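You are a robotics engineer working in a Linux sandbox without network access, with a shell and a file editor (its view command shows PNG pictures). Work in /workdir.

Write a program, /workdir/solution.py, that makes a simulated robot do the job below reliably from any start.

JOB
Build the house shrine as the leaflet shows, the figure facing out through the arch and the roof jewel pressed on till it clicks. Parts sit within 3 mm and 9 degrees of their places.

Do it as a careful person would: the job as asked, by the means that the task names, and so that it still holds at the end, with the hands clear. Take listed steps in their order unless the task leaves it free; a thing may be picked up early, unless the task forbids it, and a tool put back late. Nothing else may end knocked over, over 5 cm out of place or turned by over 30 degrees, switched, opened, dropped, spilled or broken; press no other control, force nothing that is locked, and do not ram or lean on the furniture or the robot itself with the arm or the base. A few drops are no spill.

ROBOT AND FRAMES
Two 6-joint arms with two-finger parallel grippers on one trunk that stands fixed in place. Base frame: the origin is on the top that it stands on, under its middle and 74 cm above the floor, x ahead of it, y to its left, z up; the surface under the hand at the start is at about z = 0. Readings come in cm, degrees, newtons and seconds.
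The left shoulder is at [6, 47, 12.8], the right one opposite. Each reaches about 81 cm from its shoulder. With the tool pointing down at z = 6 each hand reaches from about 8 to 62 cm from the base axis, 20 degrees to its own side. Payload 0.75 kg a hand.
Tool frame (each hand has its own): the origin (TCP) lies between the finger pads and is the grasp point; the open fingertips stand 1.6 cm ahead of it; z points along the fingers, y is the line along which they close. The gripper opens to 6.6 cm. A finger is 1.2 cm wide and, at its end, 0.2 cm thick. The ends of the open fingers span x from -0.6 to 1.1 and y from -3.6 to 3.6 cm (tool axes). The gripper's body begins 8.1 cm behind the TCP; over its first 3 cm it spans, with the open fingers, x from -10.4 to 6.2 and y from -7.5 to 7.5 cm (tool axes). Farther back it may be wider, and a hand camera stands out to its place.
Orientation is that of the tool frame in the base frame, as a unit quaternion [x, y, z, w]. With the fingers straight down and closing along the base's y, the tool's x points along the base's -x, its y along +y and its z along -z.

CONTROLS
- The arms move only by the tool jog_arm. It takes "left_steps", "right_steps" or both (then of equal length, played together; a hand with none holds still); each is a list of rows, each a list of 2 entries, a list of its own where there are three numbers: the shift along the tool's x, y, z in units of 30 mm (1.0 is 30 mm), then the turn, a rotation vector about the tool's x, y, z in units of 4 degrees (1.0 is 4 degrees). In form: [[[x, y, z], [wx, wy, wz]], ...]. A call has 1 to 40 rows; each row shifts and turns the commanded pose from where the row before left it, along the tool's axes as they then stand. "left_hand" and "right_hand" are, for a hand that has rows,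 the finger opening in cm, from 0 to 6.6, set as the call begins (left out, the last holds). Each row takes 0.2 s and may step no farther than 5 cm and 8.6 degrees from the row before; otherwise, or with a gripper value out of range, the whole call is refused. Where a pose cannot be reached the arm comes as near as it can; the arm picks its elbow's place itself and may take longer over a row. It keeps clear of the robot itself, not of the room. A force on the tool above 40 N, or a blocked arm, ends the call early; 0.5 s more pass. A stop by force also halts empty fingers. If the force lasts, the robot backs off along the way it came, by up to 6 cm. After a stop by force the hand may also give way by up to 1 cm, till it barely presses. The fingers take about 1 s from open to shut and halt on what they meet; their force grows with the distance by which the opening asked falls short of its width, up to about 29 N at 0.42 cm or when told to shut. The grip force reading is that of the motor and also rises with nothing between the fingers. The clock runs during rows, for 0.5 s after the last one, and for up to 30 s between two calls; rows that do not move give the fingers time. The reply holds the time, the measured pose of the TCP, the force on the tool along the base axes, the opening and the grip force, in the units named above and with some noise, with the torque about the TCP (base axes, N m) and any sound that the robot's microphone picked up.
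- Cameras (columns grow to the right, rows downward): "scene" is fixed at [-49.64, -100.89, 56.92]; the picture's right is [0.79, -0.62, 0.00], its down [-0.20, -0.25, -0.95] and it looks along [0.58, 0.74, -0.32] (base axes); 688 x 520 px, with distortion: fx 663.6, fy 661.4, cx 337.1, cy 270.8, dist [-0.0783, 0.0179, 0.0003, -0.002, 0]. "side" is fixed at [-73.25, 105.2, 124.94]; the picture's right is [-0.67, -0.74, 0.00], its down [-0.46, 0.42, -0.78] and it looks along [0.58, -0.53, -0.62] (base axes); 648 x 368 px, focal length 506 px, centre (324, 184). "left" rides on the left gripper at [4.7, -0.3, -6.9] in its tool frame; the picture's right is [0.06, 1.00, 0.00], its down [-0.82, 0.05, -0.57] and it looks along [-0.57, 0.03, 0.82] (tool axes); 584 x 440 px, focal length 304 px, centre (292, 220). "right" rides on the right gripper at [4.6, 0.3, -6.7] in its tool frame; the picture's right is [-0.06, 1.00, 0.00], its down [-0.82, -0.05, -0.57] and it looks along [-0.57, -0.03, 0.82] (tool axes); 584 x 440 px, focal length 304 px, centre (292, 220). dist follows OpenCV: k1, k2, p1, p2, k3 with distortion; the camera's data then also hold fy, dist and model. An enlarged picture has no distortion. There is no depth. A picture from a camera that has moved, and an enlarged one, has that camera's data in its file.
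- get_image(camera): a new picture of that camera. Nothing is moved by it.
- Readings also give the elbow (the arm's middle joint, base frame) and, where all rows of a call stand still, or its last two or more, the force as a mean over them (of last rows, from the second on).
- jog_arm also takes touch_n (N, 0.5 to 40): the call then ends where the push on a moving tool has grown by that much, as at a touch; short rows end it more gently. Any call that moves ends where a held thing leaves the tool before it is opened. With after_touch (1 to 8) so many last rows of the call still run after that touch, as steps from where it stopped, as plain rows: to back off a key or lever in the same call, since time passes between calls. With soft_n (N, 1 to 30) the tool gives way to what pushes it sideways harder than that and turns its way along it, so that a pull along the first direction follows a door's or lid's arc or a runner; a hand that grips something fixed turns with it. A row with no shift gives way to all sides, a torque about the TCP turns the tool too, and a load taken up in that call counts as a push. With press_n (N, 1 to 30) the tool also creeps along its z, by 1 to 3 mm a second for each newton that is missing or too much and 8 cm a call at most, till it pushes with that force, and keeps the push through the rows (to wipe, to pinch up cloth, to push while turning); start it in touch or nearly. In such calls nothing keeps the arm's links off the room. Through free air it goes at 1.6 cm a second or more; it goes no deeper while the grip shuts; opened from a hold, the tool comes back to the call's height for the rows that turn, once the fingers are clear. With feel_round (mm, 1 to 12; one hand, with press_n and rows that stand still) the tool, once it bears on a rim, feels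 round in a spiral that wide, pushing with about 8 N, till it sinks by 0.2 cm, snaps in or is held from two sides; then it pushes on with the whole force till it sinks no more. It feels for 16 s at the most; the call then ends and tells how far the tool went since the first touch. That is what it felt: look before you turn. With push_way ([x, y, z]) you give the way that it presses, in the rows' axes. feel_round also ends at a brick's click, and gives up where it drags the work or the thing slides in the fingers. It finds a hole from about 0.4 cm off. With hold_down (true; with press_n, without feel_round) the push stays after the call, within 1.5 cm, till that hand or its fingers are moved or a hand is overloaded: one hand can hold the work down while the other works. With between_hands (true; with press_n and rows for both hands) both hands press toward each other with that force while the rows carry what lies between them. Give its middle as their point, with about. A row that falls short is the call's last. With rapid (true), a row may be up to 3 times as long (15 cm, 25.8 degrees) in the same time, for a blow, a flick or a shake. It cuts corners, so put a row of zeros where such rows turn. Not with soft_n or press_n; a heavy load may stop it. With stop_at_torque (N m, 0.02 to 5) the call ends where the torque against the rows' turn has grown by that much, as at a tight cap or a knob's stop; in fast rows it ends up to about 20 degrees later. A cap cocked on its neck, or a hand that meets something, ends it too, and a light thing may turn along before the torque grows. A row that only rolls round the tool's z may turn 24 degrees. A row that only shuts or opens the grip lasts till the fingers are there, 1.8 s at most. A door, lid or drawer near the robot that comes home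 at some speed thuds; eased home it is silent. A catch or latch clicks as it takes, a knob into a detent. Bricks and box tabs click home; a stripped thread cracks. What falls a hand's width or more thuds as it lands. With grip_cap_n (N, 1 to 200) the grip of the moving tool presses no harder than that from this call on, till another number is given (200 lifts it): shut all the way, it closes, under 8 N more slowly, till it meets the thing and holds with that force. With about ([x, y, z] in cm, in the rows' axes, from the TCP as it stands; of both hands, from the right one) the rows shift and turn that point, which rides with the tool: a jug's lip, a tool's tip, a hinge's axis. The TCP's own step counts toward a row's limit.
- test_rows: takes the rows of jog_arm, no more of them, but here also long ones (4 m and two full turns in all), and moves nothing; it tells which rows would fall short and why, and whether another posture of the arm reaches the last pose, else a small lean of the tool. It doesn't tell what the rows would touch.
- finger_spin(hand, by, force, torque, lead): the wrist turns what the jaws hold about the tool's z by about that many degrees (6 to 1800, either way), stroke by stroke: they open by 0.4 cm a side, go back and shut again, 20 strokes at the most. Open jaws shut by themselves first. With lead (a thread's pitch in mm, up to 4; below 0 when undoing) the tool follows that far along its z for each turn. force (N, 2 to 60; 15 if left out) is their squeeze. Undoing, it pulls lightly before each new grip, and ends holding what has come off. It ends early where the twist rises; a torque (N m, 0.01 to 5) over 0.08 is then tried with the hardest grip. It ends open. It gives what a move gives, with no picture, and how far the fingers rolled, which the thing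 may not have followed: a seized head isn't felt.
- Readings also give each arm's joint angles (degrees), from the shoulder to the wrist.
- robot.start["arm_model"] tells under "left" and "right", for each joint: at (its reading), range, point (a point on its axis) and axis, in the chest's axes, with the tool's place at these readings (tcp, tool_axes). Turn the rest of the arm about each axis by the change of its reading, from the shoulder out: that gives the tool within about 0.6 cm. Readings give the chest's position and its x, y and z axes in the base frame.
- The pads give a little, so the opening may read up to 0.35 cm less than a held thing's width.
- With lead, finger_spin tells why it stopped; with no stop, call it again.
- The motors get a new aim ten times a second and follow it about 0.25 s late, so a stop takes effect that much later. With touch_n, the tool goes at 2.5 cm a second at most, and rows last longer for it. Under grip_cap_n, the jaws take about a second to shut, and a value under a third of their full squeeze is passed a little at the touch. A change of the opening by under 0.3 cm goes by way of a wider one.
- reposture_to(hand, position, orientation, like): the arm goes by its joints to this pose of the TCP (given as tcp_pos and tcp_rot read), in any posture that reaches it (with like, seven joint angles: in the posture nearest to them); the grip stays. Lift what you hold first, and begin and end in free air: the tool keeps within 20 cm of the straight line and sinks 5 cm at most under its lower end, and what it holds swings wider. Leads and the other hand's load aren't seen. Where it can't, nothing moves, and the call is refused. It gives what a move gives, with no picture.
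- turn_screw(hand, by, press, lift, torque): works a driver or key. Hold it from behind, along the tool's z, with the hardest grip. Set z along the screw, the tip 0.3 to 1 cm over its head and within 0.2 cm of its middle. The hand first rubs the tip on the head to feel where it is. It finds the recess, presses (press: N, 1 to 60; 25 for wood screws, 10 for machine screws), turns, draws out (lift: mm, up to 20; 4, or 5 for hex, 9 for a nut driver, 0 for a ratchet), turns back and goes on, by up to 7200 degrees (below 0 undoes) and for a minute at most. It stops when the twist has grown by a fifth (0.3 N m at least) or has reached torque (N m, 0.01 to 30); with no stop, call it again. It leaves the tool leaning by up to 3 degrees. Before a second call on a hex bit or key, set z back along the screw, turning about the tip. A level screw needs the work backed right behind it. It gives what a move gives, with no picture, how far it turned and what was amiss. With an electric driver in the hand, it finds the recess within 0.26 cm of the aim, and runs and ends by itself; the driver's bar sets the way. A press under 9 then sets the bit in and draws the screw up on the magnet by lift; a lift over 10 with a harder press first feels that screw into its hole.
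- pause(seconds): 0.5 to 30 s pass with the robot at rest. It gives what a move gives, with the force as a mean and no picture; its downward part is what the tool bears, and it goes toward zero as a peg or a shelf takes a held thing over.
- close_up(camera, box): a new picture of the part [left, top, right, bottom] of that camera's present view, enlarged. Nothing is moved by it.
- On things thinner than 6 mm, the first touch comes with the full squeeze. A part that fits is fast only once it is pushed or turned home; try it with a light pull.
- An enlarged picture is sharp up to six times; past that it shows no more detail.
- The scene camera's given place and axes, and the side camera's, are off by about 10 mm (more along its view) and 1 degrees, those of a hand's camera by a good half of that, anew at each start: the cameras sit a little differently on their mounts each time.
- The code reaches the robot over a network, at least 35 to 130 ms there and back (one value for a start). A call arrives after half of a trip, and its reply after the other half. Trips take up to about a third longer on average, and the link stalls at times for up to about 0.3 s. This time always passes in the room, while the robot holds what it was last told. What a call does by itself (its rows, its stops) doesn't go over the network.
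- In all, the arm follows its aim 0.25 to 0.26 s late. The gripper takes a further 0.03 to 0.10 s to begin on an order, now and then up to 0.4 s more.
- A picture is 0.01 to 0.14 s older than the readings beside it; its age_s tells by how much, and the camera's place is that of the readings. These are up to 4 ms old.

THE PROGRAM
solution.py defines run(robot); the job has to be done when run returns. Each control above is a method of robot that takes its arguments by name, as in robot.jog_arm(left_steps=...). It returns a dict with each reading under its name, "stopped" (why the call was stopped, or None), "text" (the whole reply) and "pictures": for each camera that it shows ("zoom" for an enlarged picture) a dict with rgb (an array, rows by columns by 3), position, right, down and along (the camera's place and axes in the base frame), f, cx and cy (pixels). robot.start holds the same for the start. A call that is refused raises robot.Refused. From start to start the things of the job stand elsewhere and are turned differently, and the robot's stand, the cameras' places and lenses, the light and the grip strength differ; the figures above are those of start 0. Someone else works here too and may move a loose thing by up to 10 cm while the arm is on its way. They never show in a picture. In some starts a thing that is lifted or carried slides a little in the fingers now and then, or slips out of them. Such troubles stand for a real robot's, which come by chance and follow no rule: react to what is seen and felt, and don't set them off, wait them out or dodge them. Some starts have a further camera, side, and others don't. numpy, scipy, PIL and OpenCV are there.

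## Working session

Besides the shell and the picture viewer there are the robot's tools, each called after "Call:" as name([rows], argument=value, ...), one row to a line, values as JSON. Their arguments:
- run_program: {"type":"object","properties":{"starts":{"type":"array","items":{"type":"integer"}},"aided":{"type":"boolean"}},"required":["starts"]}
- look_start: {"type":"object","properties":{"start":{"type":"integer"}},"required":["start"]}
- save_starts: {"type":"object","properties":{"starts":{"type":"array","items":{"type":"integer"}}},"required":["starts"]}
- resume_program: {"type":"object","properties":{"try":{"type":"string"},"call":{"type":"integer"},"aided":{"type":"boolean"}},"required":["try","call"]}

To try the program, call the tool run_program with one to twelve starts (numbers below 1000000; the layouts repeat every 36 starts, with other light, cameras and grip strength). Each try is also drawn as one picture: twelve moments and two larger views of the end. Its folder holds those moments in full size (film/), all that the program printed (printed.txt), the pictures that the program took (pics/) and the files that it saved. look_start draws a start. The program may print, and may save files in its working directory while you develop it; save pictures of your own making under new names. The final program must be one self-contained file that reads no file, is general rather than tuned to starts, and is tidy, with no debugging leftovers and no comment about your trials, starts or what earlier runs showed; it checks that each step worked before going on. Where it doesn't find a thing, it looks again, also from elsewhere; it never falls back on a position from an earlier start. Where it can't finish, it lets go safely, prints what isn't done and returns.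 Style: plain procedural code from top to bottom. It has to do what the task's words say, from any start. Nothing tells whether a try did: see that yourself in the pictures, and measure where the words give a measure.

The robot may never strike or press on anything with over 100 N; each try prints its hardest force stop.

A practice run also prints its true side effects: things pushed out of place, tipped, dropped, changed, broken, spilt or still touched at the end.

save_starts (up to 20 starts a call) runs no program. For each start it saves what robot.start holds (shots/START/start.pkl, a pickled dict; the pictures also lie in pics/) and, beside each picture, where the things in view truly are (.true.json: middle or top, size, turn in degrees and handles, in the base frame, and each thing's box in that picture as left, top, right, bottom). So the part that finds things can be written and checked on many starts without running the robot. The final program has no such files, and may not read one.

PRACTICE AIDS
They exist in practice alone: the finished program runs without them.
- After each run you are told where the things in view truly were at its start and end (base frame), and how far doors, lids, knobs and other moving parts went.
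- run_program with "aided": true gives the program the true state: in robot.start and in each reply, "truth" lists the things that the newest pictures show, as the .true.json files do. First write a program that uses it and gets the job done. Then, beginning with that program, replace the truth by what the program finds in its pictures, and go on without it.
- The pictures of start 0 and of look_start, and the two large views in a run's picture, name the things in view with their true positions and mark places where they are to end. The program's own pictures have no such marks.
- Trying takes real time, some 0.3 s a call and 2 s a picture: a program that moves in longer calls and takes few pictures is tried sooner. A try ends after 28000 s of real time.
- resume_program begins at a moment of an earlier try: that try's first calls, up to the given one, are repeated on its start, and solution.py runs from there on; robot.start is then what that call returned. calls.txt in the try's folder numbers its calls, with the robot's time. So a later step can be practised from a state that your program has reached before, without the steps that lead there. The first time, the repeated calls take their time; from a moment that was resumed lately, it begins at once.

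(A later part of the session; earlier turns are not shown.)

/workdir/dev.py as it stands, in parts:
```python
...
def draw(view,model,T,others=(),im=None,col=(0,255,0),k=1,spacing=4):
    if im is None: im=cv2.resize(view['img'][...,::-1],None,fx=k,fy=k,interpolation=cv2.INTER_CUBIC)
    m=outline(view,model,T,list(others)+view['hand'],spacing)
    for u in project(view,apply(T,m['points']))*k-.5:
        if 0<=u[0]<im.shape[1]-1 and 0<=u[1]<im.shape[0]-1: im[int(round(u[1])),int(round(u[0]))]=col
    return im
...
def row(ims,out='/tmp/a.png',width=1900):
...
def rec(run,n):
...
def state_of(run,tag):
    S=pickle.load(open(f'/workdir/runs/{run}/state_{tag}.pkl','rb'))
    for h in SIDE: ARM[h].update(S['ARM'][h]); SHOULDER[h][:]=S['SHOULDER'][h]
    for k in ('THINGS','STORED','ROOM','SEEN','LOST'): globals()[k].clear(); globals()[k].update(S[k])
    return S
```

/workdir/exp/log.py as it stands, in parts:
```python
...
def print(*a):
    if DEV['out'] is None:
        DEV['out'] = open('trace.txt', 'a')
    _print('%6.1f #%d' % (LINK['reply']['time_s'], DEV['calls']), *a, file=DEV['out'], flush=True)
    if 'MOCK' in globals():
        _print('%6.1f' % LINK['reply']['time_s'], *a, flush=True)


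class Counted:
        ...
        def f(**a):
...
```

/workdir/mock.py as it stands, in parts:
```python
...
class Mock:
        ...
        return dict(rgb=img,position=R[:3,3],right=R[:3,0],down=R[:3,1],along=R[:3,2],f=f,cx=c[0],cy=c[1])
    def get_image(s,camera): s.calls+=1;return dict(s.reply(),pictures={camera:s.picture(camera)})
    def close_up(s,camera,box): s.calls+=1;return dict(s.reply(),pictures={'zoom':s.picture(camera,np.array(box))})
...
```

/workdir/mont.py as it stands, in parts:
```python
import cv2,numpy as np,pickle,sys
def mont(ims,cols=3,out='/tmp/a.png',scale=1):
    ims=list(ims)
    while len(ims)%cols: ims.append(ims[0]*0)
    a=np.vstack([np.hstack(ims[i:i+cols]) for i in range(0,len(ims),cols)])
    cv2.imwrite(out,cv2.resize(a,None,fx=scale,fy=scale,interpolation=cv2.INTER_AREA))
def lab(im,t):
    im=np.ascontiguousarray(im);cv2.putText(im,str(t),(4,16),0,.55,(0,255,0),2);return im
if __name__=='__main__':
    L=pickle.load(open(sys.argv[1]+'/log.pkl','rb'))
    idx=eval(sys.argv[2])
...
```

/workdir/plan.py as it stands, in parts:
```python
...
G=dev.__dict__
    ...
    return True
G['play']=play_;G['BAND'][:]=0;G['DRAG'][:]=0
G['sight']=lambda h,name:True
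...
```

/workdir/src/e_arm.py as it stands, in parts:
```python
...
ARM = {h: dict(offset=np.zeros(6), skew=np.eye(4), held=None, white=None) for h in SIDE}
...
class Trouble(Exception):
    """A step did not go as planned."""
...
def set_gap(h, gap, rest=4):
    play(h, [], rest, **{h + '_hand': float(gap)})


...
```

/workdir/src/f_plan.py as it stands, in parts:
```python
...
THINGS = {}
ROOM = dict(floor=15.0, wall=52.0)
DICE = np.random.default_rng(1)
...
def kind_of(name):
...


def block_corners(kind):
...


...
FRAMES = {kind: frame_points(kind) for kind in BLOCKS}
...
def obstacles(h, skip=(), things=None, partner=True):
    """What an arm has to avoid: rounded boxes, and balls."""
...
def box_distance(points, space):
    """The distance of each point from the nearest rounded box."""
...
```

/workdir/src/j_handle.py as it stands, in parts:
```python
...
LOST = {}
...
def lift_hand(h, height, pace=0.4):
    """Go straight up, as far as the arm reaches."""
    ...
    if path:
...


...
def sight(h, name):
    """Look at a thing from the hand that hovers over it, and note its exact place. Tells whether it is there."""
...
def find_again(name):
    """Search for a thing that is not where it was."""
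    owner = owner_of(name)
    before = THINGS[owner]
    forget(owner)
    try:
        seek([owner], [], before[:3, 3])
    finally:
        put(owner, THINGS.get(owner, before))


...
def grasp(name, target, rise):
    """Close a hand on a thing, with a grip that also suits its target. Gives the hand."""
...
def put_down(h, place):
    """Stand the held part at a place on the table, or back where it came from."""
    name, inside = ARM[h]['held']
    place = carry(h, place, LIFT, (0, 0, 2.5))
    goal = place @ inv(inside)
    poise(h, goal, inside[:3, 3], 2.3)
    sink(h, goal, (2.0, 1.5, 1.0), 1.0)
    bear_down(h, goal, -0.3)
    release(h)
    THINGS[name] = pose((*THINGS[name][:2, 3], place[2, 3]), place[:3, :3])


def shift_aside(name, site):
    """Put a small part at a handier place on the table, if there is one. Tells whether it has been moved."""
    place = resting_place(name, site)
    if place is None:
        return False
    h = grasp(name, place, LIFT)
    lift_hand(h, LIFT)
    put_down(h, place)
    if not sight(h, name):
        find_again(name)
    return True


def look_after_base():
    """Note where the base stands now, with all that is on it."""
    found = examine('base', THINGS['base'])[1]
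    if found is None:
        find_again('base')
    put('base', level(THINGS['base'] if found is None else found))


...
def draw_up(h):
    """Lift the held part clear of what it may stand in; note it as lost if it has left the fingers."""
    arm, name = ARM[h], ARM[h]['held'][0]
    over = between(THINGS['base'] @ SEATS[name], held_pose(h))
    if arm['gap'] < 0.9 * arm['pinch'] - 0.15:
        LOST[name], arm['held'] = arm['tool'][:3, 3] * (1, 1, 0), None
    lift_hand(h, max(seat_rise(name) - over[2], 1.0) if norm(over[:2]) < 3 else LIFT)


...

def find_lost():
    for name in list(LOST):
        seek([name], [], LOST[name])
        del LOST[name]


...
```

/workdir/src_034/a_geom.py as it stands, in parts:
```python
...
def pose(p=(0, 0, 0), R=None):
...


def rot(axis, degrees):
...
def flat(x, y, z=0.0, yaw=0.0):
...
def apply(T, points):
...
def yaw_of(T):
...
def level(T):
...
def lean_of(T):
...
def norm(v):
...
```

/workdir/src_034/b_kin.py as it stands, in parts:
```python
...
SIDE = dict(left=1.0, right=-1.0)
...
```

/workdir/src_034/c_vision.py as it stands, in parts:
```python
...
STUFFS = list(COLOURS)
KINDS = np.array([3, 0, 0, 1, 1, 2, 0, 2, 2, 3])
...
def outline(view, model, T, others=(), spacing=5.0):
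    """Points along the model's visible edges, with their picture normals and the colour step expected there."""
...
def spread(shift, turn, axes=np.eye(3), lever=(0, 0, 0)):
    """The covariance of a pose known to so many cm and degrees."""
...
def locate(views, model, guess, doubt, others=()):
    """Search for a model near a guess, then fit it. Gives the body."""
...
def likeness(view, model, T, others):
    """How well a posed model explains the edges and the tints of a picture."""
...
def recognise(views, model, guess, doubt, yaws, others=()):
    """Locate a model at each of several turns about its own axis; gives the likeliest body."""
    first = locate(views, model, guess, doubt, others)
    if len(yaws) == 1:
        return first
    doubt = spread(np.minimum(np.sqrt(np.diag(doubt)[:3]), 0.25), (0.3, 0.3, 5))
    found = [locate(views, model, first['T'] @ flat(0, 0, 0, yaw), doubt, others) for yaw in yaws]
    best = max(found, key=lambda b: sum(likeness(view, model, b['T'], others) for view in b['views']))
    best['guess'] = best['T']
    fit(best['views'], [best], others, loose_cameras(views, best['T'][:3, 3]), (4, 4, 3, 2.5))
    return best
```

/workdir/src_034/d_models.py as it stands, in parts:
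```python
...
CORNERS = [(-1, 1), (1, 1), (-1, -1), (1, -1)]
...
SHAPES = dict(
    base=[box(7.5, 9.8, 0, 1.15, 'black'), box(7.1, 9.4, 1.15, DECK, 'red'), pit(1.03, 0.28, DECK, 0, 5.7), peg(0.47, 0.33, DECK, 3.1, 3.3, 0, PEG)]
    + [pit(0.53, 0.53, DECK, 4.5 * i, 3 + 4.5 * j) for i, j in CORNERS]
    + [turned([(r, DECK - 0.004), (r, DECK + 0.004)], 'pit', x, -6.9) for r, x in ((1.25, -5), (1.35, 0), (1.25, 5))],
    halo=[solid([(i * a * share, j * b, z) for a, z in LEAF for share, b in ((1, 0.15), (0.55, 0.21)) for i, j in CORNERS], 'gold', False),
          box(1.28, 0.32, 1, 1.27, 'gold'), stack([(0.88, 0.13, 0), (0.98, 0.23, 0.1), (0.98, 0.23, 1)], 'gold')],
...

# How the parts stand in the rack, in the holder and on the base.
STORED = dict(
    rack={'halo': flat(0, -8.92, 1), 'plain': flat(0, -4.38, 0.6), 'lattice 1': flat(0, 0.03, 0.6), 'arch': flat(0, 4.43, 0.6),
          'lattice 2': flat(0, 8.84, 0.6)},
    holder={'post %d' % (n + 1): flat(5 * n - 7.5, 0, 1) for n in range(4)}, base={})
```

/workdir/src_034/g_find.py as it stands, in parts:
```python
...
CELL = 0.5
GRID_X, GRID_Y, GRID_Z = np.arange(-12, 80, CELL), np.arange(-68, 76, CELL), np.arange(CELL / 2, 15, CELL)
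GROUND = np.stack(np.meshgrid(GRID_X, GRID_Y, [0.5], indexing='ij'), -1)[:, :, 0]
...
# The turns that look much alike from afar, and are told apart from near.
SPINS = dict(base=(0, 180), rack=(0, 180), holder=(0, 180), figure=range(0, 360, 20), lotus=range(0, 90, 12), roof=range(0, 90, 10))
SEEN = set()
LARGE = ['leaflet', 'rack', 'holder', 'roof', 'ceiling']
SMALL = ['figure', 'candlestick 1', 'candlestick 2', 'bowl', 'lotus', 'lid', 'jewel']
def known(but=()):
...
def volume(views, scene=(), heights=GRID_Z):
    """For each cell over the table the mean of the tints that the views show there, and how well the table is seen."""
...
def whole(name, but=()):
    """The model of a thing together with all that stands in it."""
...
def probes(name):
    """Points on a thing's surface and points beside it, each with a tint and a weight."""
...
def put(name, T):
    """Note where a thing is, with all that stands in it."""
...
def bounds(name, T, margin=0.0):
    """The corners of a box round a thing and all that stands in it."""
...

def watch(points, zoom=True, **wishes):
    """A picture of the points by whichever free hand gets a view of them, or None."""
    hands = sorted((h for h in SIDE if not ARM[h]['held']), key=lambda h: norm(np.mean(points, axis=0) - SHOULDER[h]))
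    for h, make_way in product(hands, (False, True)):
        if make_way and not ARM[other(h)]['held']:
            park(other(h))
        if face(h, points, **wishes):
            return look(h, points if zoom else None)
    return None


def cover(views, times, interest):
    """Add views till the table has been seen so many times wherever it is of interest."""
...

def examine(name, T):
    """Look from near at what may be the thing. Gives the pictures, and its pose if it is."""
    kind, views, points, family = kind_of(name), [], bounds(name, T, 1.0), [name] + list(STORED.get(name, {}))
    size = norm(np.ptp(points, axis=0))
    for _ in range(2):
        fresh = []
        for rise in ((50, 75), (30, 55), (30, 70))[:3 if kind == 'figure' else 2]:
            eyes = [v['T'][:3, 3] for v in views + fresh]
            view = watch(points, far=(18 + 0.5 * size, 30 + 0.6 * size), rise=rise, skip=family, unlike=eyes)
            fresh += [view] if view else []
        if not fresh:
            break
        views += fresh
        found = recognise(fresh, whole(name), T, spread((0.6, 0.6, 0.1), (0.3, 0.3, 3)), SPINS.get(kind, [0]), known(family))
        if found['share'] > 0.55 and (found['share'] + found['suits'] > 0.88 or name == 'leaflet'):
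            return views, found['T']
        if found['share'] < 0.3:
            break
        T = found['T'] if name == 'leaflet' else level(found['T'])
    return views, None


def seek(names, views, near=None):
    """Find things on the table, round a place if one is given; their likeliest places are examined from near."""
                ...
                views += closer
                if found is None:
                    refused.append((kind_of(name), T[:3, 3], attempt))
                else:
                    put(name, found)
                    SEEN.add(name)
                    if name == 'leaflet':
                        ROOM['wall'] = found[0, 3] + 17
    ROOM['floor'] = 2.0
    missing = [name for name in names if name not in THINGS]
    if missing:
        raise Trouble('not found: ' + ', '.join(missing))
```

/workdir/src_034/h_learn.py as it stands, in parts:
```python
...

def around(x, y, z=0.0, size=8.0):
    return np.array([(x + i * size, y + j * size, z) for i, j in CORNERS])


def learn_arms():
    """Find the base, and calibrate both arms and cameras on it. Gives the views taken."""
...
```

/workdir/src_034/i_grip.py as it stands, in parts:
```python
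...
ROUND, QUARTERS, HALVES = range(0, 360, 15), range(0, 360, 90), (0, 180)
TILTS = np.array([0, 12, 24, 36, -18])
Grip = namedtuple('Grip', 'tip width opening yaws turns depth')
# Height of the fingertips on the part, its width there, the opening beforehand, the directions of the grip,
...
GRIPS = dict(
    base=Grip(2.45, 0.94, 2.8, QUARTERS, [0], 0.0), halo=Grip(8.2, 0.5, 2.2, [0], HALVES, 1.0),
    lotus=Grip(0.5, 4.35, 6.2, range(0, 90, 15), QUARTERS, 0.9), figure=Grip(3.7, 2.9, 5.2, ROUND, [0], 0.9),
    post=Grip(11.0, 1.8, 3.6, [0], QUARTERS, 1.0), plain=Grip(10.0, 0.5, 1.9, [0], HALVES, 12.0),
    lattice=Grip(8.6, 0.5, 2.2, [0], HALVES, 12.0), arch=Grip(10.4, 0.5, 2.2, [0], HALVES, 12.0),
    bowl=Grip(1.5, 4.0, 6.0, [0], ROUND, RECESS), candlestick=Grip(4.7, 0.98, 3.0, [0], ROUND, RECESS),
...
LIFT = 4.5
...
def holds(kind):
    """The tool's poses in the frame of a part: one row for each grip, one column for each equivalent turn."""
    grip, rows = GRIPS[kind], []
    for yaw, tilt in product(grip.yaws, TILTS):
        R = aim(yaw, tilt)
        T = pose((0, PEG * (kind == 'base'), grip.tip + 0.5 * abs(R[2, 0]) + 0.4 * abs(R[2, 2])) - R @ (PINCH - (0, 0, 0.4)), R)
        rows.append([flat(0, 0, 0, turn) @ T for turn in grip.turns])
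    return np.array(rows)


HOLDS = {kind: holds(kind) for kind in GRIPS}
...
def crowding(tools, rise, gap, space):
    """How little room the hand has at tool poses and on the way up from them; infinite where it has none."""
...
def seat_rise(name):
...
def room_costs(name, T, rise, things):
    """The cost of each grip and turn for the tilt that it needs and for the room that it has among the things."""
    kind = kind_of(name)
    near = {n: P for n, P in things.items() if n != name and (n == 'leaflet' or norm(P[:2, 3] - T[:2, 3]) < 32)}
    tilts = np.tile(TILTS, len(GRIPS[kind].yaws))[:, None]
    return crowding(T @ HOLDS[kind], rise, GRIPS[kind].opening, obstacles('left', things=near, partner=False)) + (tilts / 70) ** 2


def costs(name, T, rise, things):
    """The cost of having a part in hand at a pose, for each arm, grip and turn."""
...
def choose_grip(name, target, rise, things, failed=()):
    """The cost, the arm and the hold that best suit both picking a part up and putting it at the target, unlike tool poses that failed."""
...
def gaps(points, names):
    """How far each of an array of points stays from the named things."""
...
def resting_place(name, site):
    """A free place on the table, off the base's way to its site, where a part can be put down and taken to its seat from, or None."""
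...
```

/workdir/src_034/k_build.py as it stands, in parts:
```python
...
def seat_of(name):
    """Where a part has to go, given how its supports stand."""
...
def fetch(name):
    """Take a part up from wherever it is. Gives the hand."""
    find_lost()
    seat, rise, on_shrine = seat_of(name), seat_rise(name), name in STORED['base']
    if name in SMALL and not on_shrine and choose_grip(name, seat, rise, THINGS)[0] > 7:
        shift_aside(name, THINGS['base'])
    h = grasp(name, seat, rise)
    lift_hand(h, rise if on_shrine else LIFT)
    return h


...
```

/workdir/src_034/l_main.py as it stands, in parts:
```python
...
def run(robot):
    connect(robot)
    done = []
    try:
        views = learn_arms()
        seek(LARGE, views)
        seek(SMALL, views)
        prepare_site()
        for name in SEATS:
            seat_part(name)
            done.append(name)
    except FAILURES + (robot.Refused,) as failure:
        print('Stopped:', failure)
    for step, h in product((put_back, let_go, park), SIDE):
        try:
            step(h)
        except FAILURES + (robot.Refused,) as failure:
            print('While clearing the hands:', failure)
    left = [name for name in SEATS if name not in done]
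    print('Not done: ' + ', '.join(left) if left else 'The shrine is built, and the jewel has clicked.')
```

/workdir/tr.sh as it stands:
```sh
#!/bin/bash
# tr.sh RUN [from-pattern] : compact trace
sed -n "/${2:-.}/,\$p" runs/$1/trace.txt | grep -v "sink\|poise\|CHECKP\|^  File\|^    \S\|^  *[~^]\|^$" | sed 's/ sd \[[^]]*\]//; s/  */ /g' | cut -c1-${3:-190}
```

```bash
cd /workdir && cp -r src src_034b && python - <<'EOF'
import re
def sub(path, old, new, count=1):
    s=open(path).read()
    assert s.count(old)>=1, (path, old)
    open(path,'w').write(s.replace(old,new,count))

# models: slots
sub('src/d_models.py', '''# How the parts stand in the rack, in the holder and on the base.
STORED = dict(
    rack={'halo': flat(0, -8.92, 1), 'plain': flat(0, -4.38, 0.6), 'lattice 1': flat(0, 0.03, 0.6), 'arch': flat(0, 4.43, 0.6),
          'lattice 2': flat(0, 8.84, 0.6)},
    holder={'post %d' % (n + 1): flat(5 * n - 7.5, 0, 1) for n in range(4)}, base={})
''', '''# How the parts come in the rack and in the holder, and which stand there and on the base at present.
SLOTS = dict(
    rack={'halo': flat(0, -8.92, 1), 'plain': flat(0, -4.38, 0.6), 'lattice 1': flat(0, 0.03, 0.6), 'arch': flat(0, 4.43, 0.6),
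          'lattice 2': flat(0, 8.84, 0.6)},
    holder={'post %d' % (n + 1): flat(5 * n - 7.5, 0, 1) for n in range(4)})
STORED = dict(rack=dict(SLOTS['rack']), holder=dict(SLOTS['holder']), base={})
''')

sub('src/c_vision.py', '''    doubt = spread(np.minimum(np.sqrt(np.diag(doubt)[:3]), 0.25), (0.3, 0.3, 5))
''', '''    lean = 0.3 if lean_of(guess) < 8 else 2.0
    doubt = spread(np.minimum(np.sqrt(np.diag(doubt)[:3]), 0.25), 0) + spread(0, (lean, lean, 5), first['T'][:3, :3])
''')

sub('src/g_find.py', '''SPINS = dict(base=(0, 180), rack=(0, 180), holder=(0, 180), figure=range(0, 360, 20), lotus=range(0, 90, 12), roof=range(0, 90, 10))
''', '''SPINS = dict(base=(0, 180), rack=(0, 180), holder=(0, 180), figure=range(0, 360, 20), lotus=range(0, 90, 12), roof=range(0, 90, 10),
             post=range(0, 90, 12))
''')

sub('src/g_find.py', '''def examine(name, T):
    """Look from near at what may be the thing. Gives the pictures, and its pose if it is."""
    kind, views, points, family = kind_of(name), [], bounds(name, T, 1.0), [name] + list(STORED.get(name, {}))
    size = norm(np.ptp(points, axis=0))
''', '''def standing(name, T):
    """Whether a thing at a pose stands on the table the way it is meant to."""
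    return name in STORED or name == 'leaflet' or lean_of(T) < 10 and T[2, 3] < 0.6


def middle_of(name):
    return np.array([0, 0, block_corners(kind_of(name))[:, 2].max() / 2])


def examine(name, T):
    """Look from near at what may be the thing. Gives the pictures, and its pose if it is."""
    kind, views, points, family = kind_of(name), [], bounds(name, T, 1.0), [name] + list(STORED.get(name, {}))
    size, upright = norm(np.ptp(points, axis=0)), standing(name, T)
    doubt = spread((0.6, 0.6, 0.1), (0.3, 0.3, 3)) if upright else spread(0.4, 3.0, lever=T[:3, :3] @ middle_of(name))
''')
sub('src/g_find.py', '''        found = recognise(fresh, whole(name), T, spread((0.6, 0.6, 0.1), (0.3, 0.3, 3)), SPINS.get(kind, [0]), known(family))
''', '''        found = recognise(fresh, whole(name), T, doubt, SPINS.get(kind, [0]), known(family))
''')
sub('src/g_find.py', '''        T = found['T'] if name == 'leaflet' else level(found['T'])
''', '''        T = level(found['T']) if upright and name != 'leaflet' else found['T']
''')
sub('src/g_find.py', '''    ROOM['floor'] = 2.0
    missing = [name for name in names if name not in THINGS]
    if missing:
        raise Trouble('not found: ' + ', '.join(missing))
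''', '''    ROOM['floor'] = 2.0


def require(names):
    missing = [name for name in names if name not in THINGS]
    if missing:
        raise Trouble('not found: ' + ', '.join(missing))


def tumbled(views, name, place, reach):
    """The poses round a place, however turned, at which a part best suits the views by its main tint."""
    points, kinds, weights = map(np.array, probes(name))
    tint, middle, corner = np.bincount(kinds, np.abs(weights)).argmax(), middle_of(name), (GRID_X[0], GRID_Y[0], GRID_Z[0])
    points, weights = points[kinds == tint] - middle, weights[kinds == tint]
    alike = [([piece for piece in model if KINDS[STUFFS.index(piece['stuff'])] == tint], T) for model, T in known()]
    cells = np.moveaxis(volume(views, alike)[0][tint], 0, -1)
    odds = np.float64(cells * (np.linalg.norm(GROUND - place, axis=2) < reach)[..., None]).ravel() ** 4 + 1e-30
    centres = corner + CELL * np.transpose(np.unravel_index(DICE.choice(len(odds), 6000, p=odds / odds.sum()), cells.shape))
    angles = np.c_[DICE.uniform(0, 360, 6000), DICE.choice((0, 0, 30, 60, 80, 90, 90), 6000), DICE.uniform(0, 360, 6000)]
    turns = Rotation.from_euler('ZYZ', angles, degrees=True).as_matrix()
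    for n in range(7):
        at = points @ turns.transpose(0, 2, 1) + centres[:, None]
        i, j, k = np.moveaxis(np.clip(np.round((at - corner) / CELL).astype(int), 0, np.array(cells.shape) - 1), -1, 0)
        lowest = at[:, weights > 0, 2].min(1)
        score = cells[i, j, k] @ weights + 0.2 * np.minimum(lowest, 0) - 0.02 * np.maximum(lowest - 2.5, 0)
        best = np.argsort(-score)[:100] if n == 0 else score.reshape(100, -1).argmax(1) + 40 * np.arange(100)
        found = [pose(centres[m], turns[m]) for m in best[np.argsort(-score[best])]]
        steps = DICE.normal(size=(4000, 6)) * (1, 1, 1, 0.25, 0.25, 0.25) * 0.7 ** n * (np.arange(4000) % 40 > 0)[:, None]
        centres = np.repeat(centres[best], 40, axis=0) + steps[:, :3]
        turns = Rotation.from_rotvec(steps[:, 3:]).as_matrix() @ np.repeat(turns[best], 40, axis=0)
    distinct = []
    for T in found:
        if len(distinct) < 5 and all(norm((T - P)[:3, 3]) > 1.5 or abs(T[:3, 2] @ P[:3, 2]) < 0.9 for P in distinct):
            distinct.append(T)
    return [T @ pose(R=rot('x', flip)) @ pose(-middle) for T in distinct for flip in (0, 180) if not flip or lean_of(T) > 45]


def slots_of(name):
    """The stands that have a slot for a part, each with that slot."""
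    return [(owner, slots[name]) for owner, slots in SLOTS.items() if name in slots]


def settle(name, T):
    """Note where a loose part is. One that is back in its slot belongs to the rack or the holder again."""
    THINGS[name] = T
    for owner, slot in slots_of(name):
        if norm((THINGS[owner] @ slot - T)[:3, 3]) < 0.55 and lean_of(T) < 5:
            STORED[owner][name] = slot
            put(owner, THINGS[owner])


def find_fallen(name, place):
    """Search round a place for a part that may lie on its side, or stand on something."""
    model, middle, views, place = SHAPES[kind_of(name)], middle_of(name), [], place * (1, 1, 0)
    ROOM['floor'] = 2 * middle[2] + 2.5
    for reach in (7, 14, 30):
        size = min(reach, 12)
        for rise in ((55, 80), (35, 60), (35, 60)):
            view = watch(np.r_[around(*place, size), around(*place[:2], 2 * middle[2], size / 2)], far=(16 + size, 28 + size), rise=rise,
                         skip=list(THINGS), unlike=[v['T'][:3, 3] for v in views[-3:]])
            views += [view] if view else []
        cover(views, 2, 1.0 * (np.linalg.norm(GROUND - place, axis=2) < reach))
        found = []
        for T in [THINGS[owner] @ slot for owner, slot in slots_of(name)] + tumbled(views, name, place, reach):
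            shown = [v for v in views if len(outline(v, model, T, known() + v['hand'])['t']) > 10][-4:]
            if shown:
                b = locate(shown, model, T, spread(0.5, 6.0, lever=T[:3, :3] @ middle), known())
                if box_distance(apply(b['T'], [middle]), obstacles('left', partner=False))[0] > 0.3:
                    found.append((np.mean([likeness(v, model, b['T'], known()) for v in b['views']]) + b['suits'], len(found), b['T']))
        for _, _, T in sorted(found)[:-3:-1]:
            T = examine(name, level(T) if standing(name, T) else T)[1]
            if T is not None:
                ROOM['floor'] = 2.0
                return settle(name, T)
    ROOM['floor'] = 2.0


def find_near(name, place, fallen):
    """Search round a place for a thing: standing on the table, and if it is a part, wherever it may have fallen."""
    for anyhow in (fallen, not fallen):
        if name not in THINGS and anyhow and name not in STORED:
            find_fallen(name, place)
        if name not in THINGS and not anyhow and not slots_of(name):
            seek([name], [], place)
    require([name])
''')
sub('src/h_learn.py', '''def around(x, y, z=0.0, size=8.0):
    return np.array([(x + i * size, y + j * size, z) for i, j in CORNERS])


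''', '')
sub('src/g_find.py', '''def watch(points, zoom=True, **wishes):''', '''def around(x, y, z, size):
    return np.array([(x + i * size, y + j * size, z) for i, j in CORNERS])


def watch(points, zoom=True, **wishes):''')
sub('src/l_main.py', '''        seek(LARGE, views)
        seek(SMALL, views)
''', '''        for names in (LARGE, SMALL):
            seek(names, views)
            require(names)
''')
sub('src/j_handle.py', '''        seek([owner], [], before[:3, 3])
''', '''        find_near(owner, before[:3, 3], not standing(owner, before))
''')
sub('src/j_handle.py', '''        seek([name], [], LOST[name])
''', '''        find_near(name, LOST[name], True)
''')
sub('src/j_handle.py', '''    THINGS[name] = pose((*THINGS[name][:2, 3], place[2, 3]), place[:3, :3])
''', '''    settle(name, pose((*THINGS[name][:2, 3], place[2, 3]), place[:3, :3]))
''')
sub('src/j_handle.py', '''    h = grasp(name, place, LIFT)
    lift_hand(h, LIFT)
    put_down(h, place)
    if not sight(h, name):
        find_again(name)
''', '''    h = grasp(name, place, LIFT)
    upright = standing(name, ARM[h]['origin'])
    lift_hand(h, LIFT)
    put_down(h, place)
    if not (upright and sight(h, name)):
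        find_again(name)
''')
sub('src/j_handle.py', '''                look_after_base()
                find_lost()
''', '''                find_lost()
                look_after_base()
''')
sub('src/k_build.py', '''                look_after_base()
            h = holder() or fetch(name)''', '''                find_lost()
                look_after_base()
            h = holder() or fetch(name)''')
sub('src/k_build.py', '''    h = grasp(name, seat, rise)
    lift_hand(h, rise if on_shrine else LIFT)
    return h
''', '''    h = grasp(name, seat, rise)
    draw_up(h)
    return h
''')
# steep holds
sub('src/i_grip.py', '''TILTS = np.array([0, 12, 24, 36, -18])
''', '''TILTS = (0, 12, 24, 36, -18)
STEEP = dict(post=(50, 65, -50, -65), candlestick=(48, 60, -45), figure=(48, 60), jewel=(45,))  # for parts that lie on their side
''')
sub('src/i_grip.py', '''    for yaw, tilt in product(grip.yaws, TILTS):''', '''    for yaw, tilt in product(grip.yaws, TILTS + STEEP.get(kind, ())):''')
sub('src/i_grip.py', '''    """The cost of each grip and turn for the tilt that it needs and for the room that it has among the things."""''',
 '''    """The cost of each grip and turn for how the tool leans and for the room that it has among the things."""''')
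sub('src/i_grip.py', '''    tilts = np.tile(TILTS, len(GRIPS[kind].yaws))[:, None]
    return crowding(T @ HOLDS[kind], rise, GRIPS[kind].opening, obstacles('left', things=near, partner=False)) + (tilts / 70) ** 2
''', '''    tools, steep = T @ HOLDS[kind], HOLDS[kind][..., 2, 2] > -0.75
    lean = (np.arccos(np.clip(-tools[..., 2, 2], -1, 1)) / 1.22) ** 2 + (5 * tools[..., 2, 1]) ** 2 + np.where(tools[..., 2, 2] > -0.35, np.inf, 10 * steep)
    return crowding(tools, rise, GRIPS[kind].opening, obstacles('left', things=near, partner=False)) + lean
''')
EOF
grep -n "on_shrine" src/*.py; cat layouts.py; ls /tmp/mock_start* | head -30
```

```text
src/k_build.py:284:    seat, rise, on_shrine = seat_of(name), seat_rise(name), name in STORED['base']
src/k_build.py:285:    if name in SMALL and not on_shrine and choose_grip(name, seat, rise, THINGS)[0] > 7:
from dev import *
from tools_truth import truth
NAMES = {'shrine base': 'base', 'lotus seat': 'lotus', 'robed figure': 'figure', 'leaf halo': 'halo', 'lattice panel': 'lattice', 'arch panel': 'arch',
         'plain panel': 'plain', 'grooved post': 'post', 'ceiling board': 'ceiling', 'shrine roof': 'roof', 'candlestick': 'candlestick'}
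EXTRA = {3: dict(bowl=(16.5, -6.5), jewel=(30, -13), lid=(32, -31), leaflet=(55, 2.4, 0)),
         13: dict(bowl=(10, -26), jewel=(44.5, -16), lid=(24, -40), leaflet=(55, 6.4, 1)),
         15: dict(bowl=(19.7, -26), jewel=(44, 6.5), lid=(46.5, -16), leaflet=(48.3, 10.3, -1)),
         35: dict(bowl=(51.5, -28.5), jewel=(12.5, -14), lid=(24, -28), leaflet=(55.3, 2.8, -2))}
STORED0={k:dict(v) for k,v in STORED.items()}
def layout(s):
    "sets THINGS to layout s (true where known, else made up)"
    THINGS.clear();STORED.clear();STORED.update({k:dict(v) for k,v in STORED0.items()})
    logs=sorted(glob.glob(f'/workdir/layouts/{s}.pkl'))
    if logs:
        THINGS.update(pickle.load(open(logs[-1],'rb')))
    else:
        P = lambda t: flat(t['centre'][0], t['centre'][1], 0, t['yaw'])
        by={}
        for t in truth(s): by.setdefault(NAMES[t['name']],[]).append(P(t))
        for k in ('base','lotus','figure','ceiling','roof'): THINGS[k]=by[k][0]
        for i,T in enumerate(by['candlestick']): THINGS[f'candlestick {i+1}']=T
        d=by['arch'][0][:3,3]-by['halo'][0][:3,3];R=flat(0,0,0,np.degrees(np.arctan2(d[1],d[0]))-90)
        put('rack',moved(R,by['halo'][0][:3,3]+unit(d)*8.92))
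        p=np.array([T[:3,3] for T in by['post']]);d=p[0]-p[-1]
        put('holder',flat(*p.mean(0),np.degrees(np.arctan2(d[1],d[0]))))
        ex=dict(EXTRA.get(s,{}));rng=np.random.default_rng(s)
        mx=max(apply(T,block_corners(kind_of(n)))[:,0].max() for n,T in THINGS.items() if abs(T[1,3]-4)<21)
        p=ex.pop('leaflet',(max(52,mx+2),4,0));THINGS['leaflet']=flat(p[0],p[1],0,p[2])@LEANING
        ROOM.update(floor=2.0, wall=THINGS['leaflet'][0, 3] + 17)
        for k in ('bowl','lid','jewel'):
            while k not in ex:
                p=np.array([rng.uniform(8,52),rng.uniform(-44,12),.5])
                if gaps(p[None],list(THINGS))[0]>5.5 and 20<norm(p-SHOULDER['right'])<60: ex[k]=p[:2]
            THINGS[k]=flat(*ex[k])
    ROOM.update(floor=2.0, wall=THINGS['leaflet'][0, 3] + 17)
    for h in SIDE:
        q=inverse(h, pose((22, 33 * SIDE[h], 28), aim(-35 * SIDE[h])))
        ARM[h].update(q=q,tool=forward(h,q),gap=6.6,held=None,command=q.copy(),mount=MOUNT0[h],lens=dict(f=304.,c=np.array([292.,220.]),size=np.array([584,440])))
def plan_picture(extra=()):
    im=np.full((620,420,3),255,np.uint8);px=lambda p:np.int32(np.c_[(p[:,0]+5)*5,(62-p[:,1])*5])
    for n,T in list(THINGS.items())+list(extra):
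        cv2.polylines(im,[cv2.convexHull(px(apply(T,block_corners(kind_of(n)))))],True,(0,0,255) if n=='base 2' else (0,0,0))
        if n in SMALL: cv2.putText(im,n[:3],tuple(px(T[None,:3,3])[0].tolist()),0,.4,(255,0,0))
    return im
/tmp/mock_start16:
mock_arch.pkl
mock_bowl.pkl
mock_candlestick1.pkl
mock_candlestick2.pkl
mock_ceiling.pkl
mock_figure.pkl
mock_halo.pkl
mock_jewel.pkl
mock_lattice1.pkl
mock_lattice2.pkl
mock_lid.pkl
mock_lotus.pkl
mock_plain.pkl
mock_post1.pkl
mock_post2.pkl
mock_post3.pkl
mock_post4.pkl
mock_roof.pkl
mock_site.pkl
mock_survey.pkl
rec
state_arch.pkl
state_bowl.pkl
state_candlestick1.pkl
state_candlestick2.pkl
state_ceiling.pkl
state_figure.pkl
state_halo.pkl
state_jewel.pkl
```

```bash
cd /workdir && python - <<'EOF'
def sub(path, old, new, count=1):
    s=open(path).read()
    assert s.count(old)>=1, (path, old)
    open(path,'w').write(s.replace(old,new,count))
sub('src/k_build.py', '''    seat, rise, on_shrine = seat_of(name), seat_rise(name), name in STORED['base']
    if name in SMALL and not on_shrine and choose_grip''', '''    seat, rise = seat_of(name), seat_rise(name)
    if name in SMALL and name not in STORED['base'] and choose_grip''')
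sub('plan.py', "G['play']=play_;", "G['permitted']=lambda h,legs:True;G['play']=play_;")
sub('mock.py', "    def get_image(s,camera)", "    def test_rows(s,**k): return dict(text='')\n    def get_image(s,camera)")
EOF
ls runs/034_start2036/rec | sed -n 38,60p; ./tr.sh 034_start2036 "===== post 3" 150 | head -50; grep -A30 -i "end" runs/034_start2036/printed.txt | head
```

```text
038_gauge_post2.pkl
039_gauge_post2.pkl
040_sight_post3.pkl
041_examine_base.pkl
042_examine_post3.pkl
043_examine_post3.pkl
044_examine_post3.pkl
045_examine_post3.pkl
046_examine_post3.pkl
047_examine_post3.pkl
048_examine_post3.pkl
049_examine_post3.pkl
050_examine_base.pkl
051_examine_post3.pkl
052_examine_post3.pkl
053_examine_post3.pkl
054_examine_post3.pkl
055_examine_post3.pkl
056_examine_post3.pkl
057_examine_base.pkl
058_examine_post3.pkl
059_examine_post3.pkl
060_examine_post3.pkl
 609.5 #302 ===== post 3
 619.9 #306 sight 40 post 3 left True share 0.79 suits 0.68 [-0.03 0.02 -0.01 -0.05 0.05 0.11]
 628.1 #311 grasped post 3 left gap 1.72 21.4 tilt 13
 630.1 #313 !! stopped in row 10 (left hand): the held thing left the tool; the commanded pose is now the []
 632.7 #313 the left arm was stopped: stopped in row 10 (left hand): the held thing left the tool; the commanded pose is now the measured one
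 643.5 #318 examined base [17.73 -4.67 -0.03] 177.8 2 share 0.91 suits 0.40
 655.8 #324 post 3 peak 0.12 [19.5 32. ]
 665.9 #328 examined post 3 [20.42 31.15 0.01] 1.6 2 share 0.17 suits 0.08
 669.8 #330 post 3 peak 0.19 [ 2.5 29. ]
 679.0 #334 examined post 3 [ 2.31 29.24 0.01] -0.1 2 share 0.04 suits 0.01
 679.0 #334 post 3 peak 0.16 [21. 30.]
 689.0 #338 examined post 3 [20.79 28.54 0. ] -2.5 2 share 0.20 suits 0.16
 729.8 #354 post 3 peak 0.20 [ 24.5 -48.5]
 740.0 #358 examined post 3 [ 24.41 -47.92 -0.01] -0.1 2 share 0.07 suits 0.01
 784.5 #374 post 3 peak 0.19 [ 21.5 -53.5]
 792.5 #378 examined post 3 [ 22.05 -52.86 0.03] 0.2 2 share 0.28 suits 0.08
 808.2 #384 post 3 peak 0.13 [ 15. -54.5]
 818.1 #388 examined post 3 [ 14.8 -53.89 -0. ] 1.4 2 share 0.13 suits 0.00
 818.1 #388 post 3 peak 0.12 [ 5.5 14.5]
 830.4 #392 examined post 3 [ 5.55 14.11 0.01] -0.0 2 share 0.01 suits 0.00
 830.4 #392 post 3 peak 0.12 [15.5 23.5]
 830.4 #392 post 3 peak 0.12 [21. 30.]
 843.1 #396 examined post 3 [20.47 28.83 0.01] 1.7 2 share 0.31 suits 0.11
 852.4 #400 examined post 3 [20.29 27.24 0.04] 2.7 2 share 0.33 suits 0.10
 852.4 #400 not found: post 3
 859.7 #404 examined base [17.8 -4.75 -0.04] 177.7 2 share 0.92 suits 0.61
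 877.1 #410 post 3 peak 0.05 [21.5 30. ]
 881.5 #412 post 3 peak 0.05 [21.5 30. ]
 886.7 #414 post 3 peak 0.09 [15.5 24. ]
 924.9 #430 post 3 peak 0.19 [ 34.5 -55.5]
 933.5 #434 examined post 3 [ 34.22 -55.55 0.01] 0.4 2 share 0.12 suits 0.04
 980.5 #450 post 3 peak 0.17 [ 22.5 -47.5]
 989.6 #454 examined post 3 [ 22.04 -48.01 -0.01] 0.2 2 share 0.09 suits 0.04
1010.3 #462 post 3 peak 0.13 [ 21.5 -43.5]
1021.0 #466 examined post 3 [ 21.56 -43.3 0.01] -0.3 2 share 0.19 suits 0.03
1026.2 #468 post 3 peak 0.13 [ 22. -52.]
1036.9 #472 examined post 3 [ 22.12 -51.84 -0.02] -0.0 2 share 0.14 suits 0.13
1036.9 #472 post 3 peak 0.13 [ 2.5 12. ]
1052.3 #477 examined post 3 [ 2.41 12.09 0. ] 0.3 2 share 0.04 suits 0.01
1052.3 #477 post 3 peak 0.12 [15.5 24. ]
1065.3 #481 examined post 3 [16.56 24.26 0.01] -1.7 2 share 0.13 suits 0.07
1065.3 #481 not found: post 3
1075.3 #485 examined base [17.78 -4.69 -0.04] 177.8 2 share 0.92 suits 0.61
1083.8 #489 post 3 peak 0.14 [ 4.5 32.5]
1091.8 #493 examined post 3 [ 3.99 32.29 0.02] 0.3 2 share 0.01 suits 0.01
1100.1 #497 post 3 peak 0.11 [ 2.5 25.5]
1107.0 #499 post 3 peak 0.11 [ 2.5 25.5]
1150.7 #515 post 3 peak 0.13 [ 27. -45.]
1158.8 #519 examined post 3 [ 27.79 -45.15 -0.02] 0.3 2 share 0.14 suits 0.01
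1201.7 #535 post 3 peak 0.13 [22.5 28. ]
```

```bash
cd /workdir && cat > t.py <<'EOF'
from dev import *
import time
views=[]
for n in (42,44,48):
    R=rec('034_start2036',n); views+=R['views']
for v in views: v.setdefault('hand',[])
name='post 3';place=np.array([19.5,29,0.]);model=SHAPES['post'];middle=middle_of(name)
print(THINGS['holder'][:3,3],[ (THINGS[o]@s)[:3,3] for o,s in slots_of(name)], len(views))
for sel in ([0,1,2],[3,4,5],[0,1,2,3,4,5]):
    vs=[views[i] for i in sel]
    t0=time.process_time()
    G=tumbled(vs,name,place,7);print('t',time.process_time()-t0)
    found=[]
    for T in [THINGS[owner] @ slot for owner, slot in slots_of(name)]+G:
        shown = [v for v in vs if len(outline(v, model, T, known() + v['hand'])['t']) > 10][-4:]
        if not shown: continue
        b = locate(shown, model, T, spread(0.5, 6.0, lever=T[:3, :3] @ middle), known())
        L=np.mean([likeness(v, model, b['T'], known()) for v in b['views']])
        print(T[:3,3],round(lean_of(T)),'->',b['T'][:3,3],round(lean_of(b['T'])),'share %.2f suits %.2f like %.2f'%(b['share'],b['suits'],L),box_distance(apply(b['T'], [middle]), obstacles('left', partner=False)))
        found.append((L+b['suits'],len(found),b))
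    print('t',time.process_time()-t0)
b=max(found)[2]
T=b['T'];f=recognise(views[-2:],model,T,spread(0.4, 3.0, lever=T[:3, :3] @ middle),SPINS['post'],known())
print(f['T'][:3,3],lean_of(f['T']),yaw_of(f['T']),f['share'],f['suits'])
row([draw(v,model,f['T'],known()) for v in views])
EOF
OMP_NUM_THREADS=1 python t.py
```

```text
[18.02 27.25  0.01] [array([19.51, 25.24,  1.01])] 6
t 0.383964995
[19.51 25.24  1.01] 0 -> [19.18 26.12  1.96] 4 share 0.72 suits 0.36 like 0.29 [5.19]
[20.4  27.93  0.25] 7 -> [20.   27.73  0.89] 5 share 0.43 suits 0.23 like -0.06 [5.53]
[19.95 27.86  2.13] 3 -> [19.74 27.03  1.9 ] 0 share 0.95 suits 0.51 like 0.65 [5.41]
[19.7  28.34 -1.43] 8 -> [20.33 28.01 -0.8 ] 6 share 0.35 suits 0.13 like -0.00 [4.16]
[20.02 26.95  5.24] 2 -> [19.52 26.78  4.95] 2 share 0.50 suits 0.25 like -0.01 [5.22]
[19.63 26.27  3.7 ] 5 -> [19.4  26.52  2.79] 2 share 0.64 suits 0.33 like 0.32 [5.25]
t 2.472519564
t 0.37955451799999995
[19.51 25.24  1.01] 0 -> [19.26 26.63  1.41] 4 share 0.81 suits 0.63 like 0.33 [5.3]
[16.91 24.3   0.1 ] 3 -> [16.99 24.42  0.58] 0 share 0.38 suits 0.62 like 0.04 [5.19]
[18.4  25.52  0.26] 1 -> [18.21 25.57  0.63] 0 share 0.35 suits 0.56 like 0.01 [5.12]
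[12.9  20.3   1.26] 47 -> [12.89 20.12  1.43] 50 share 0.33 suits 0.11 like -0.62 [3.91]
[20.09 27.62 10.78] 133 -> [20.29 27.51 10.73] 134 share 0.34 suits 0.10 like -0.64 [3.85]
[14.75 22.15  0.92] 38 -> [15.07 22.13  0.87] 35 share 0.23 suits 0.13 like -0.20 [4.62]
[14.02 21.32  1.81] 28 -> [14.37 22.11  1.78] 21 share 0.46 suits 0.47 like 0.14 [5.56]
t 1.1595115310000002
t 0.44644279699999956
[19.51 25.24  1.01] 0 -> [18.74 26.03  1.33] 7 share 0.45 suits 0.20 like 0.07 [5.34]
[19.87 27.39  0.25] 4 -> [19.75 26.67  0.95] 2 share 0.35 suits 0.22 like -0.03 [5.2]
[20.18 26.99  2.83] 2 -> [19.72 27.01  1.93] 0 share 0.93 suits 0.49 like 0.56 [5.4]
[20.17 27.81 -1.28] 6 -> [19.87 27.23 -0.86] 2 share 0.59 suits 0.21 like 0.02 [4.14]
[20.2  27.17  5.86] 3 -> [19.68 26.91  5.08] 1 share 0.53 suits 0.23 like 0.03 [5.28]
[16.06 23.49  0.03] 0 -> [15.73 23.42 -0.05] 1 share 0.40 suits 0.35 like -0.07 [5.05]
t 3.129233837
[19.72 27.01  1.93] 0.1132715296739784 -52.93492521524217 0.0 0.0
```

View /tmp/a.png

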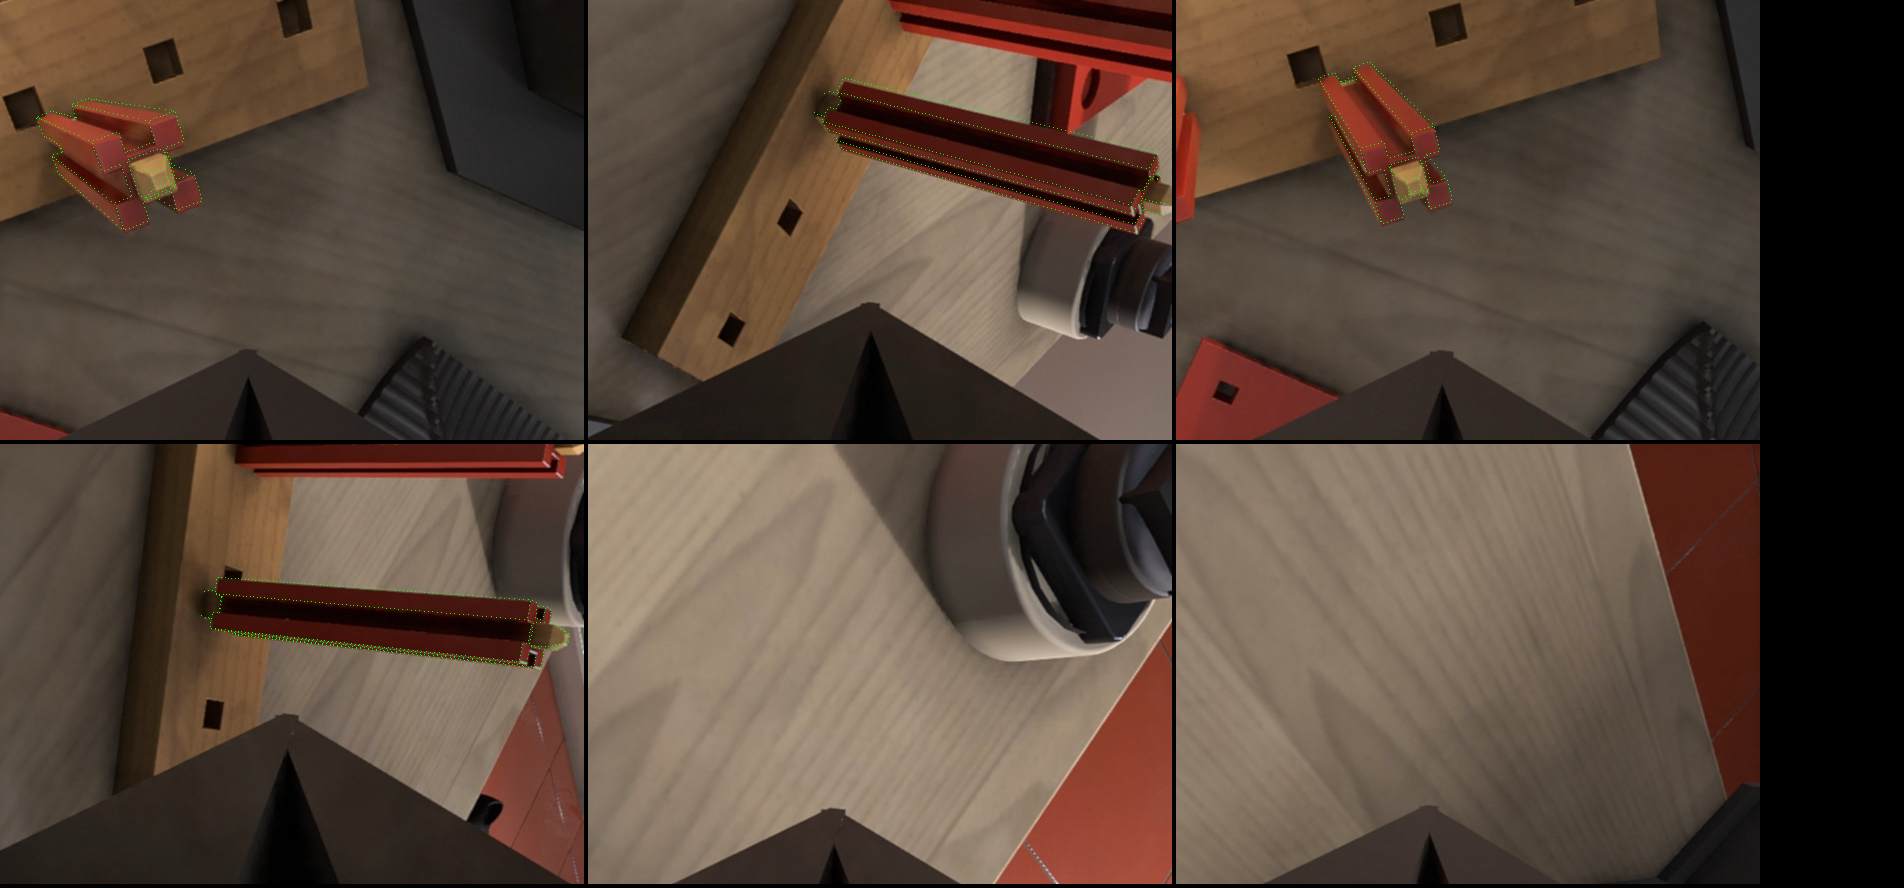

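```bash
cd /workdir && python - <<'EOF'
def sub(path, old, new, count=1):
    s=open(path).read()
    assert s.count(old)>=1, (path, old)
    open(path,'w').write(s.replace(old,new,count))
sub('src/g_find.py', "spread(0.5, 6.0, lever=T[:3, :3] @ middle)", "spread((0.5, 0.5, 0.9), 6.0, T[:3, :3], T[:3, :3] @ middle)")
sub('src/j_handle.py', '''        LOST[name], arm['held'] = arm['tool'][:3, 3] * (1, 1, 0), None
''', '''        LOST[name], arm['held'] = arm['tool'][:3, 3] * (1, 1, 0), None
        set_gap(h, GRIPS[kind_of(name)].opening)
''')
EOF
cat > t.py <<'EOF'
from dev import *
import time,collections
rng=np.random.default_rng(0)
res=collections.defaultdict(list)
for run in ('034_start2027','034_start2031','034_start2035','034_start2036','034_start2039','034_start2042','034_start2046','034_start2049'):
    for name,before,r in (('post 3','post2',.9),('candlestick 1','bowl',1.1),('figure','lotus',1.25),('jewel','roof',1.1)):
        try: state_of(run,before)
        except Exception: continue
        for h in SIDE: ARM[h]['held']=None
        here=THINGS[name];STORED['holder'].pop(name,None)
        for k in range(4):
            while True:
                T=flat(*(here[:2,3]+rng.normal(size=2)*2.5),r,rng.uniform(0,360))@pose(R=rot('y',90))@flat(0,0,0,0 if name=='post 3' else 90 if name=='figure' else rng.uniform(0,360))
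                if gaps(apply(T,FRAMES[kind_of(name)]),set(THINGS)-{name}).min()>0 and np.hypot(*apply(T,FRAMES[kind_of(name)])[:,:2].T).min()>6: break
            THINGS[name]=T
            c,h,hold=choose_grip(name,seat_of(name),seat_rise(name),THINGS)
            pk=costs(name,T,LIFT,THINGS).min()
            a=None
            if name in SMALL and k<2: a=resting_place(name,THINGS['base']) is not None
            res[name].append((round(c,0),None if h is None else round(np.degrees(np.arctan2(-hold[2,0],-hold[2,2]))),round(pk),a) if np.isfinite(pk) else 'nopick')
for k,v in res.items(): print(k,[tuple(float(y) if isinstance(y,np.floating) else y for y in x) if x!='nopick' else x for x in v])
EOF
time OMP_NUM_THREADS=1 python t.py
```

```text
post 3 [(27.0, -65, 16, None), (22.0, -50, 10, None), (22.0, -65, 10, None), (25.0, -65, 14, None), (26.0, -50, 14, None), (inf, None, 23, None), (22.0, -50, 10, None), (inf, None, 24, None), (22.0, 50, 10, None), (23.0, 50, 12, None), (22.0, 50, 10, None), (22.0, 50, 11, None), (22.0, 50, 11, None), (23.0, -50, 11, None), (23.0, -65, 10, None), (22.0, 50, 11, None), (29.0, 50, 10, None), (inf, None, 10, None), (23.0, 50, 10, None), (23.0, 50, 10, None), (inf, None, 17, None), (23.0, 50, 10, None), (22.0, -50, 10, None), (22.0, -50, 10, None), 'nopick', (22.0, -50, 10, None), 'nopick', (22.0, 50, 10, None), (23.0, 50, 12, None), (inf, None, 13, None), (22.0, -50, 10, None), 'nopick']
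candlestick 1 [(23.0, 60, 11, True), (23.0, 60, 11, True), (22.0, 48, 11, None), (23.0, 60, 11, None), (36.0, 60, 25, True), (inf, None, 26, False), 'nopick', (25.0, 60, 14, None), 'nopick', (25.0, -45, 11, True), (inf, None, 19, None), (inf, None, 15, None), (24.0, 60, 13, True), (32.0, 60, 21, True), (22.0, -45, 11, None), 'nopick', 'nopick', 'nopick', 'nopick', 'nopick', (24.0, -45, 11, True), (29.0, -45, 16, True), (29.0, -45, 17, None), (inf, None, 37, None), (25.0, -45, 12, True), (28.0, -45, 12, True), 'nopick', 'nopick']
figure [(inf, None, 11, True), (inf, None, 11, True), (inf, None, 12, None), (inf, None, 17, None), (inf, None, 11, True), (inf, None, 11, True), (inf, None, 11, None), (inf, None, 13, None), 'nopick', 'nopick', (inf, None, 11, None), (inf, None, 22, None), (inf, None, 11, True), (28.0, 48, 11, True), (inf, None, 18, None), (inf, None, 18, None), (28.0, 60, 12, True), (36.0, 60, 12, True), (inf, None, 19, None), 'nopick', (25.0, 48, 10, True), (25.0, 48, 10, True), (25.0, 48, 10, None), (25.0, 48, 10, None), 'nopick', (inf, None, 13, True), 'nopick', 'nopick', (inf, None, 14, True), (inf, None, 13, True), 'nopick', (inf, None, 12, None)]
jewel ['nopick', 'nopick', (24.0, 45, 13, None), (25.0, 45, 14, None), (23.0, 45, 12, True), 'nopick', (27.0, 45, 16, None), (23.0, 45, 12, None), (22.0, 45, 11, True), (24.0, 45, 13, True), (22.0, 45, 12, None), (22.0, 45, 11, None), 'nopick', (23.0, 45, 12, True), (23.0, 45, 12, None), 'nopick', (23.0, 45, 12, True), 'nopick', 'nopick', (32.0, 45, 21, None), 'nopick', 'nopick', (23.0, 45, 12, None), 'nopick', 'nopick', (31.0, 45, 20, True), 'nopick', 'nopick']
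real	1m24.047s
user	1m20.332s
sys	0m3.674s
```

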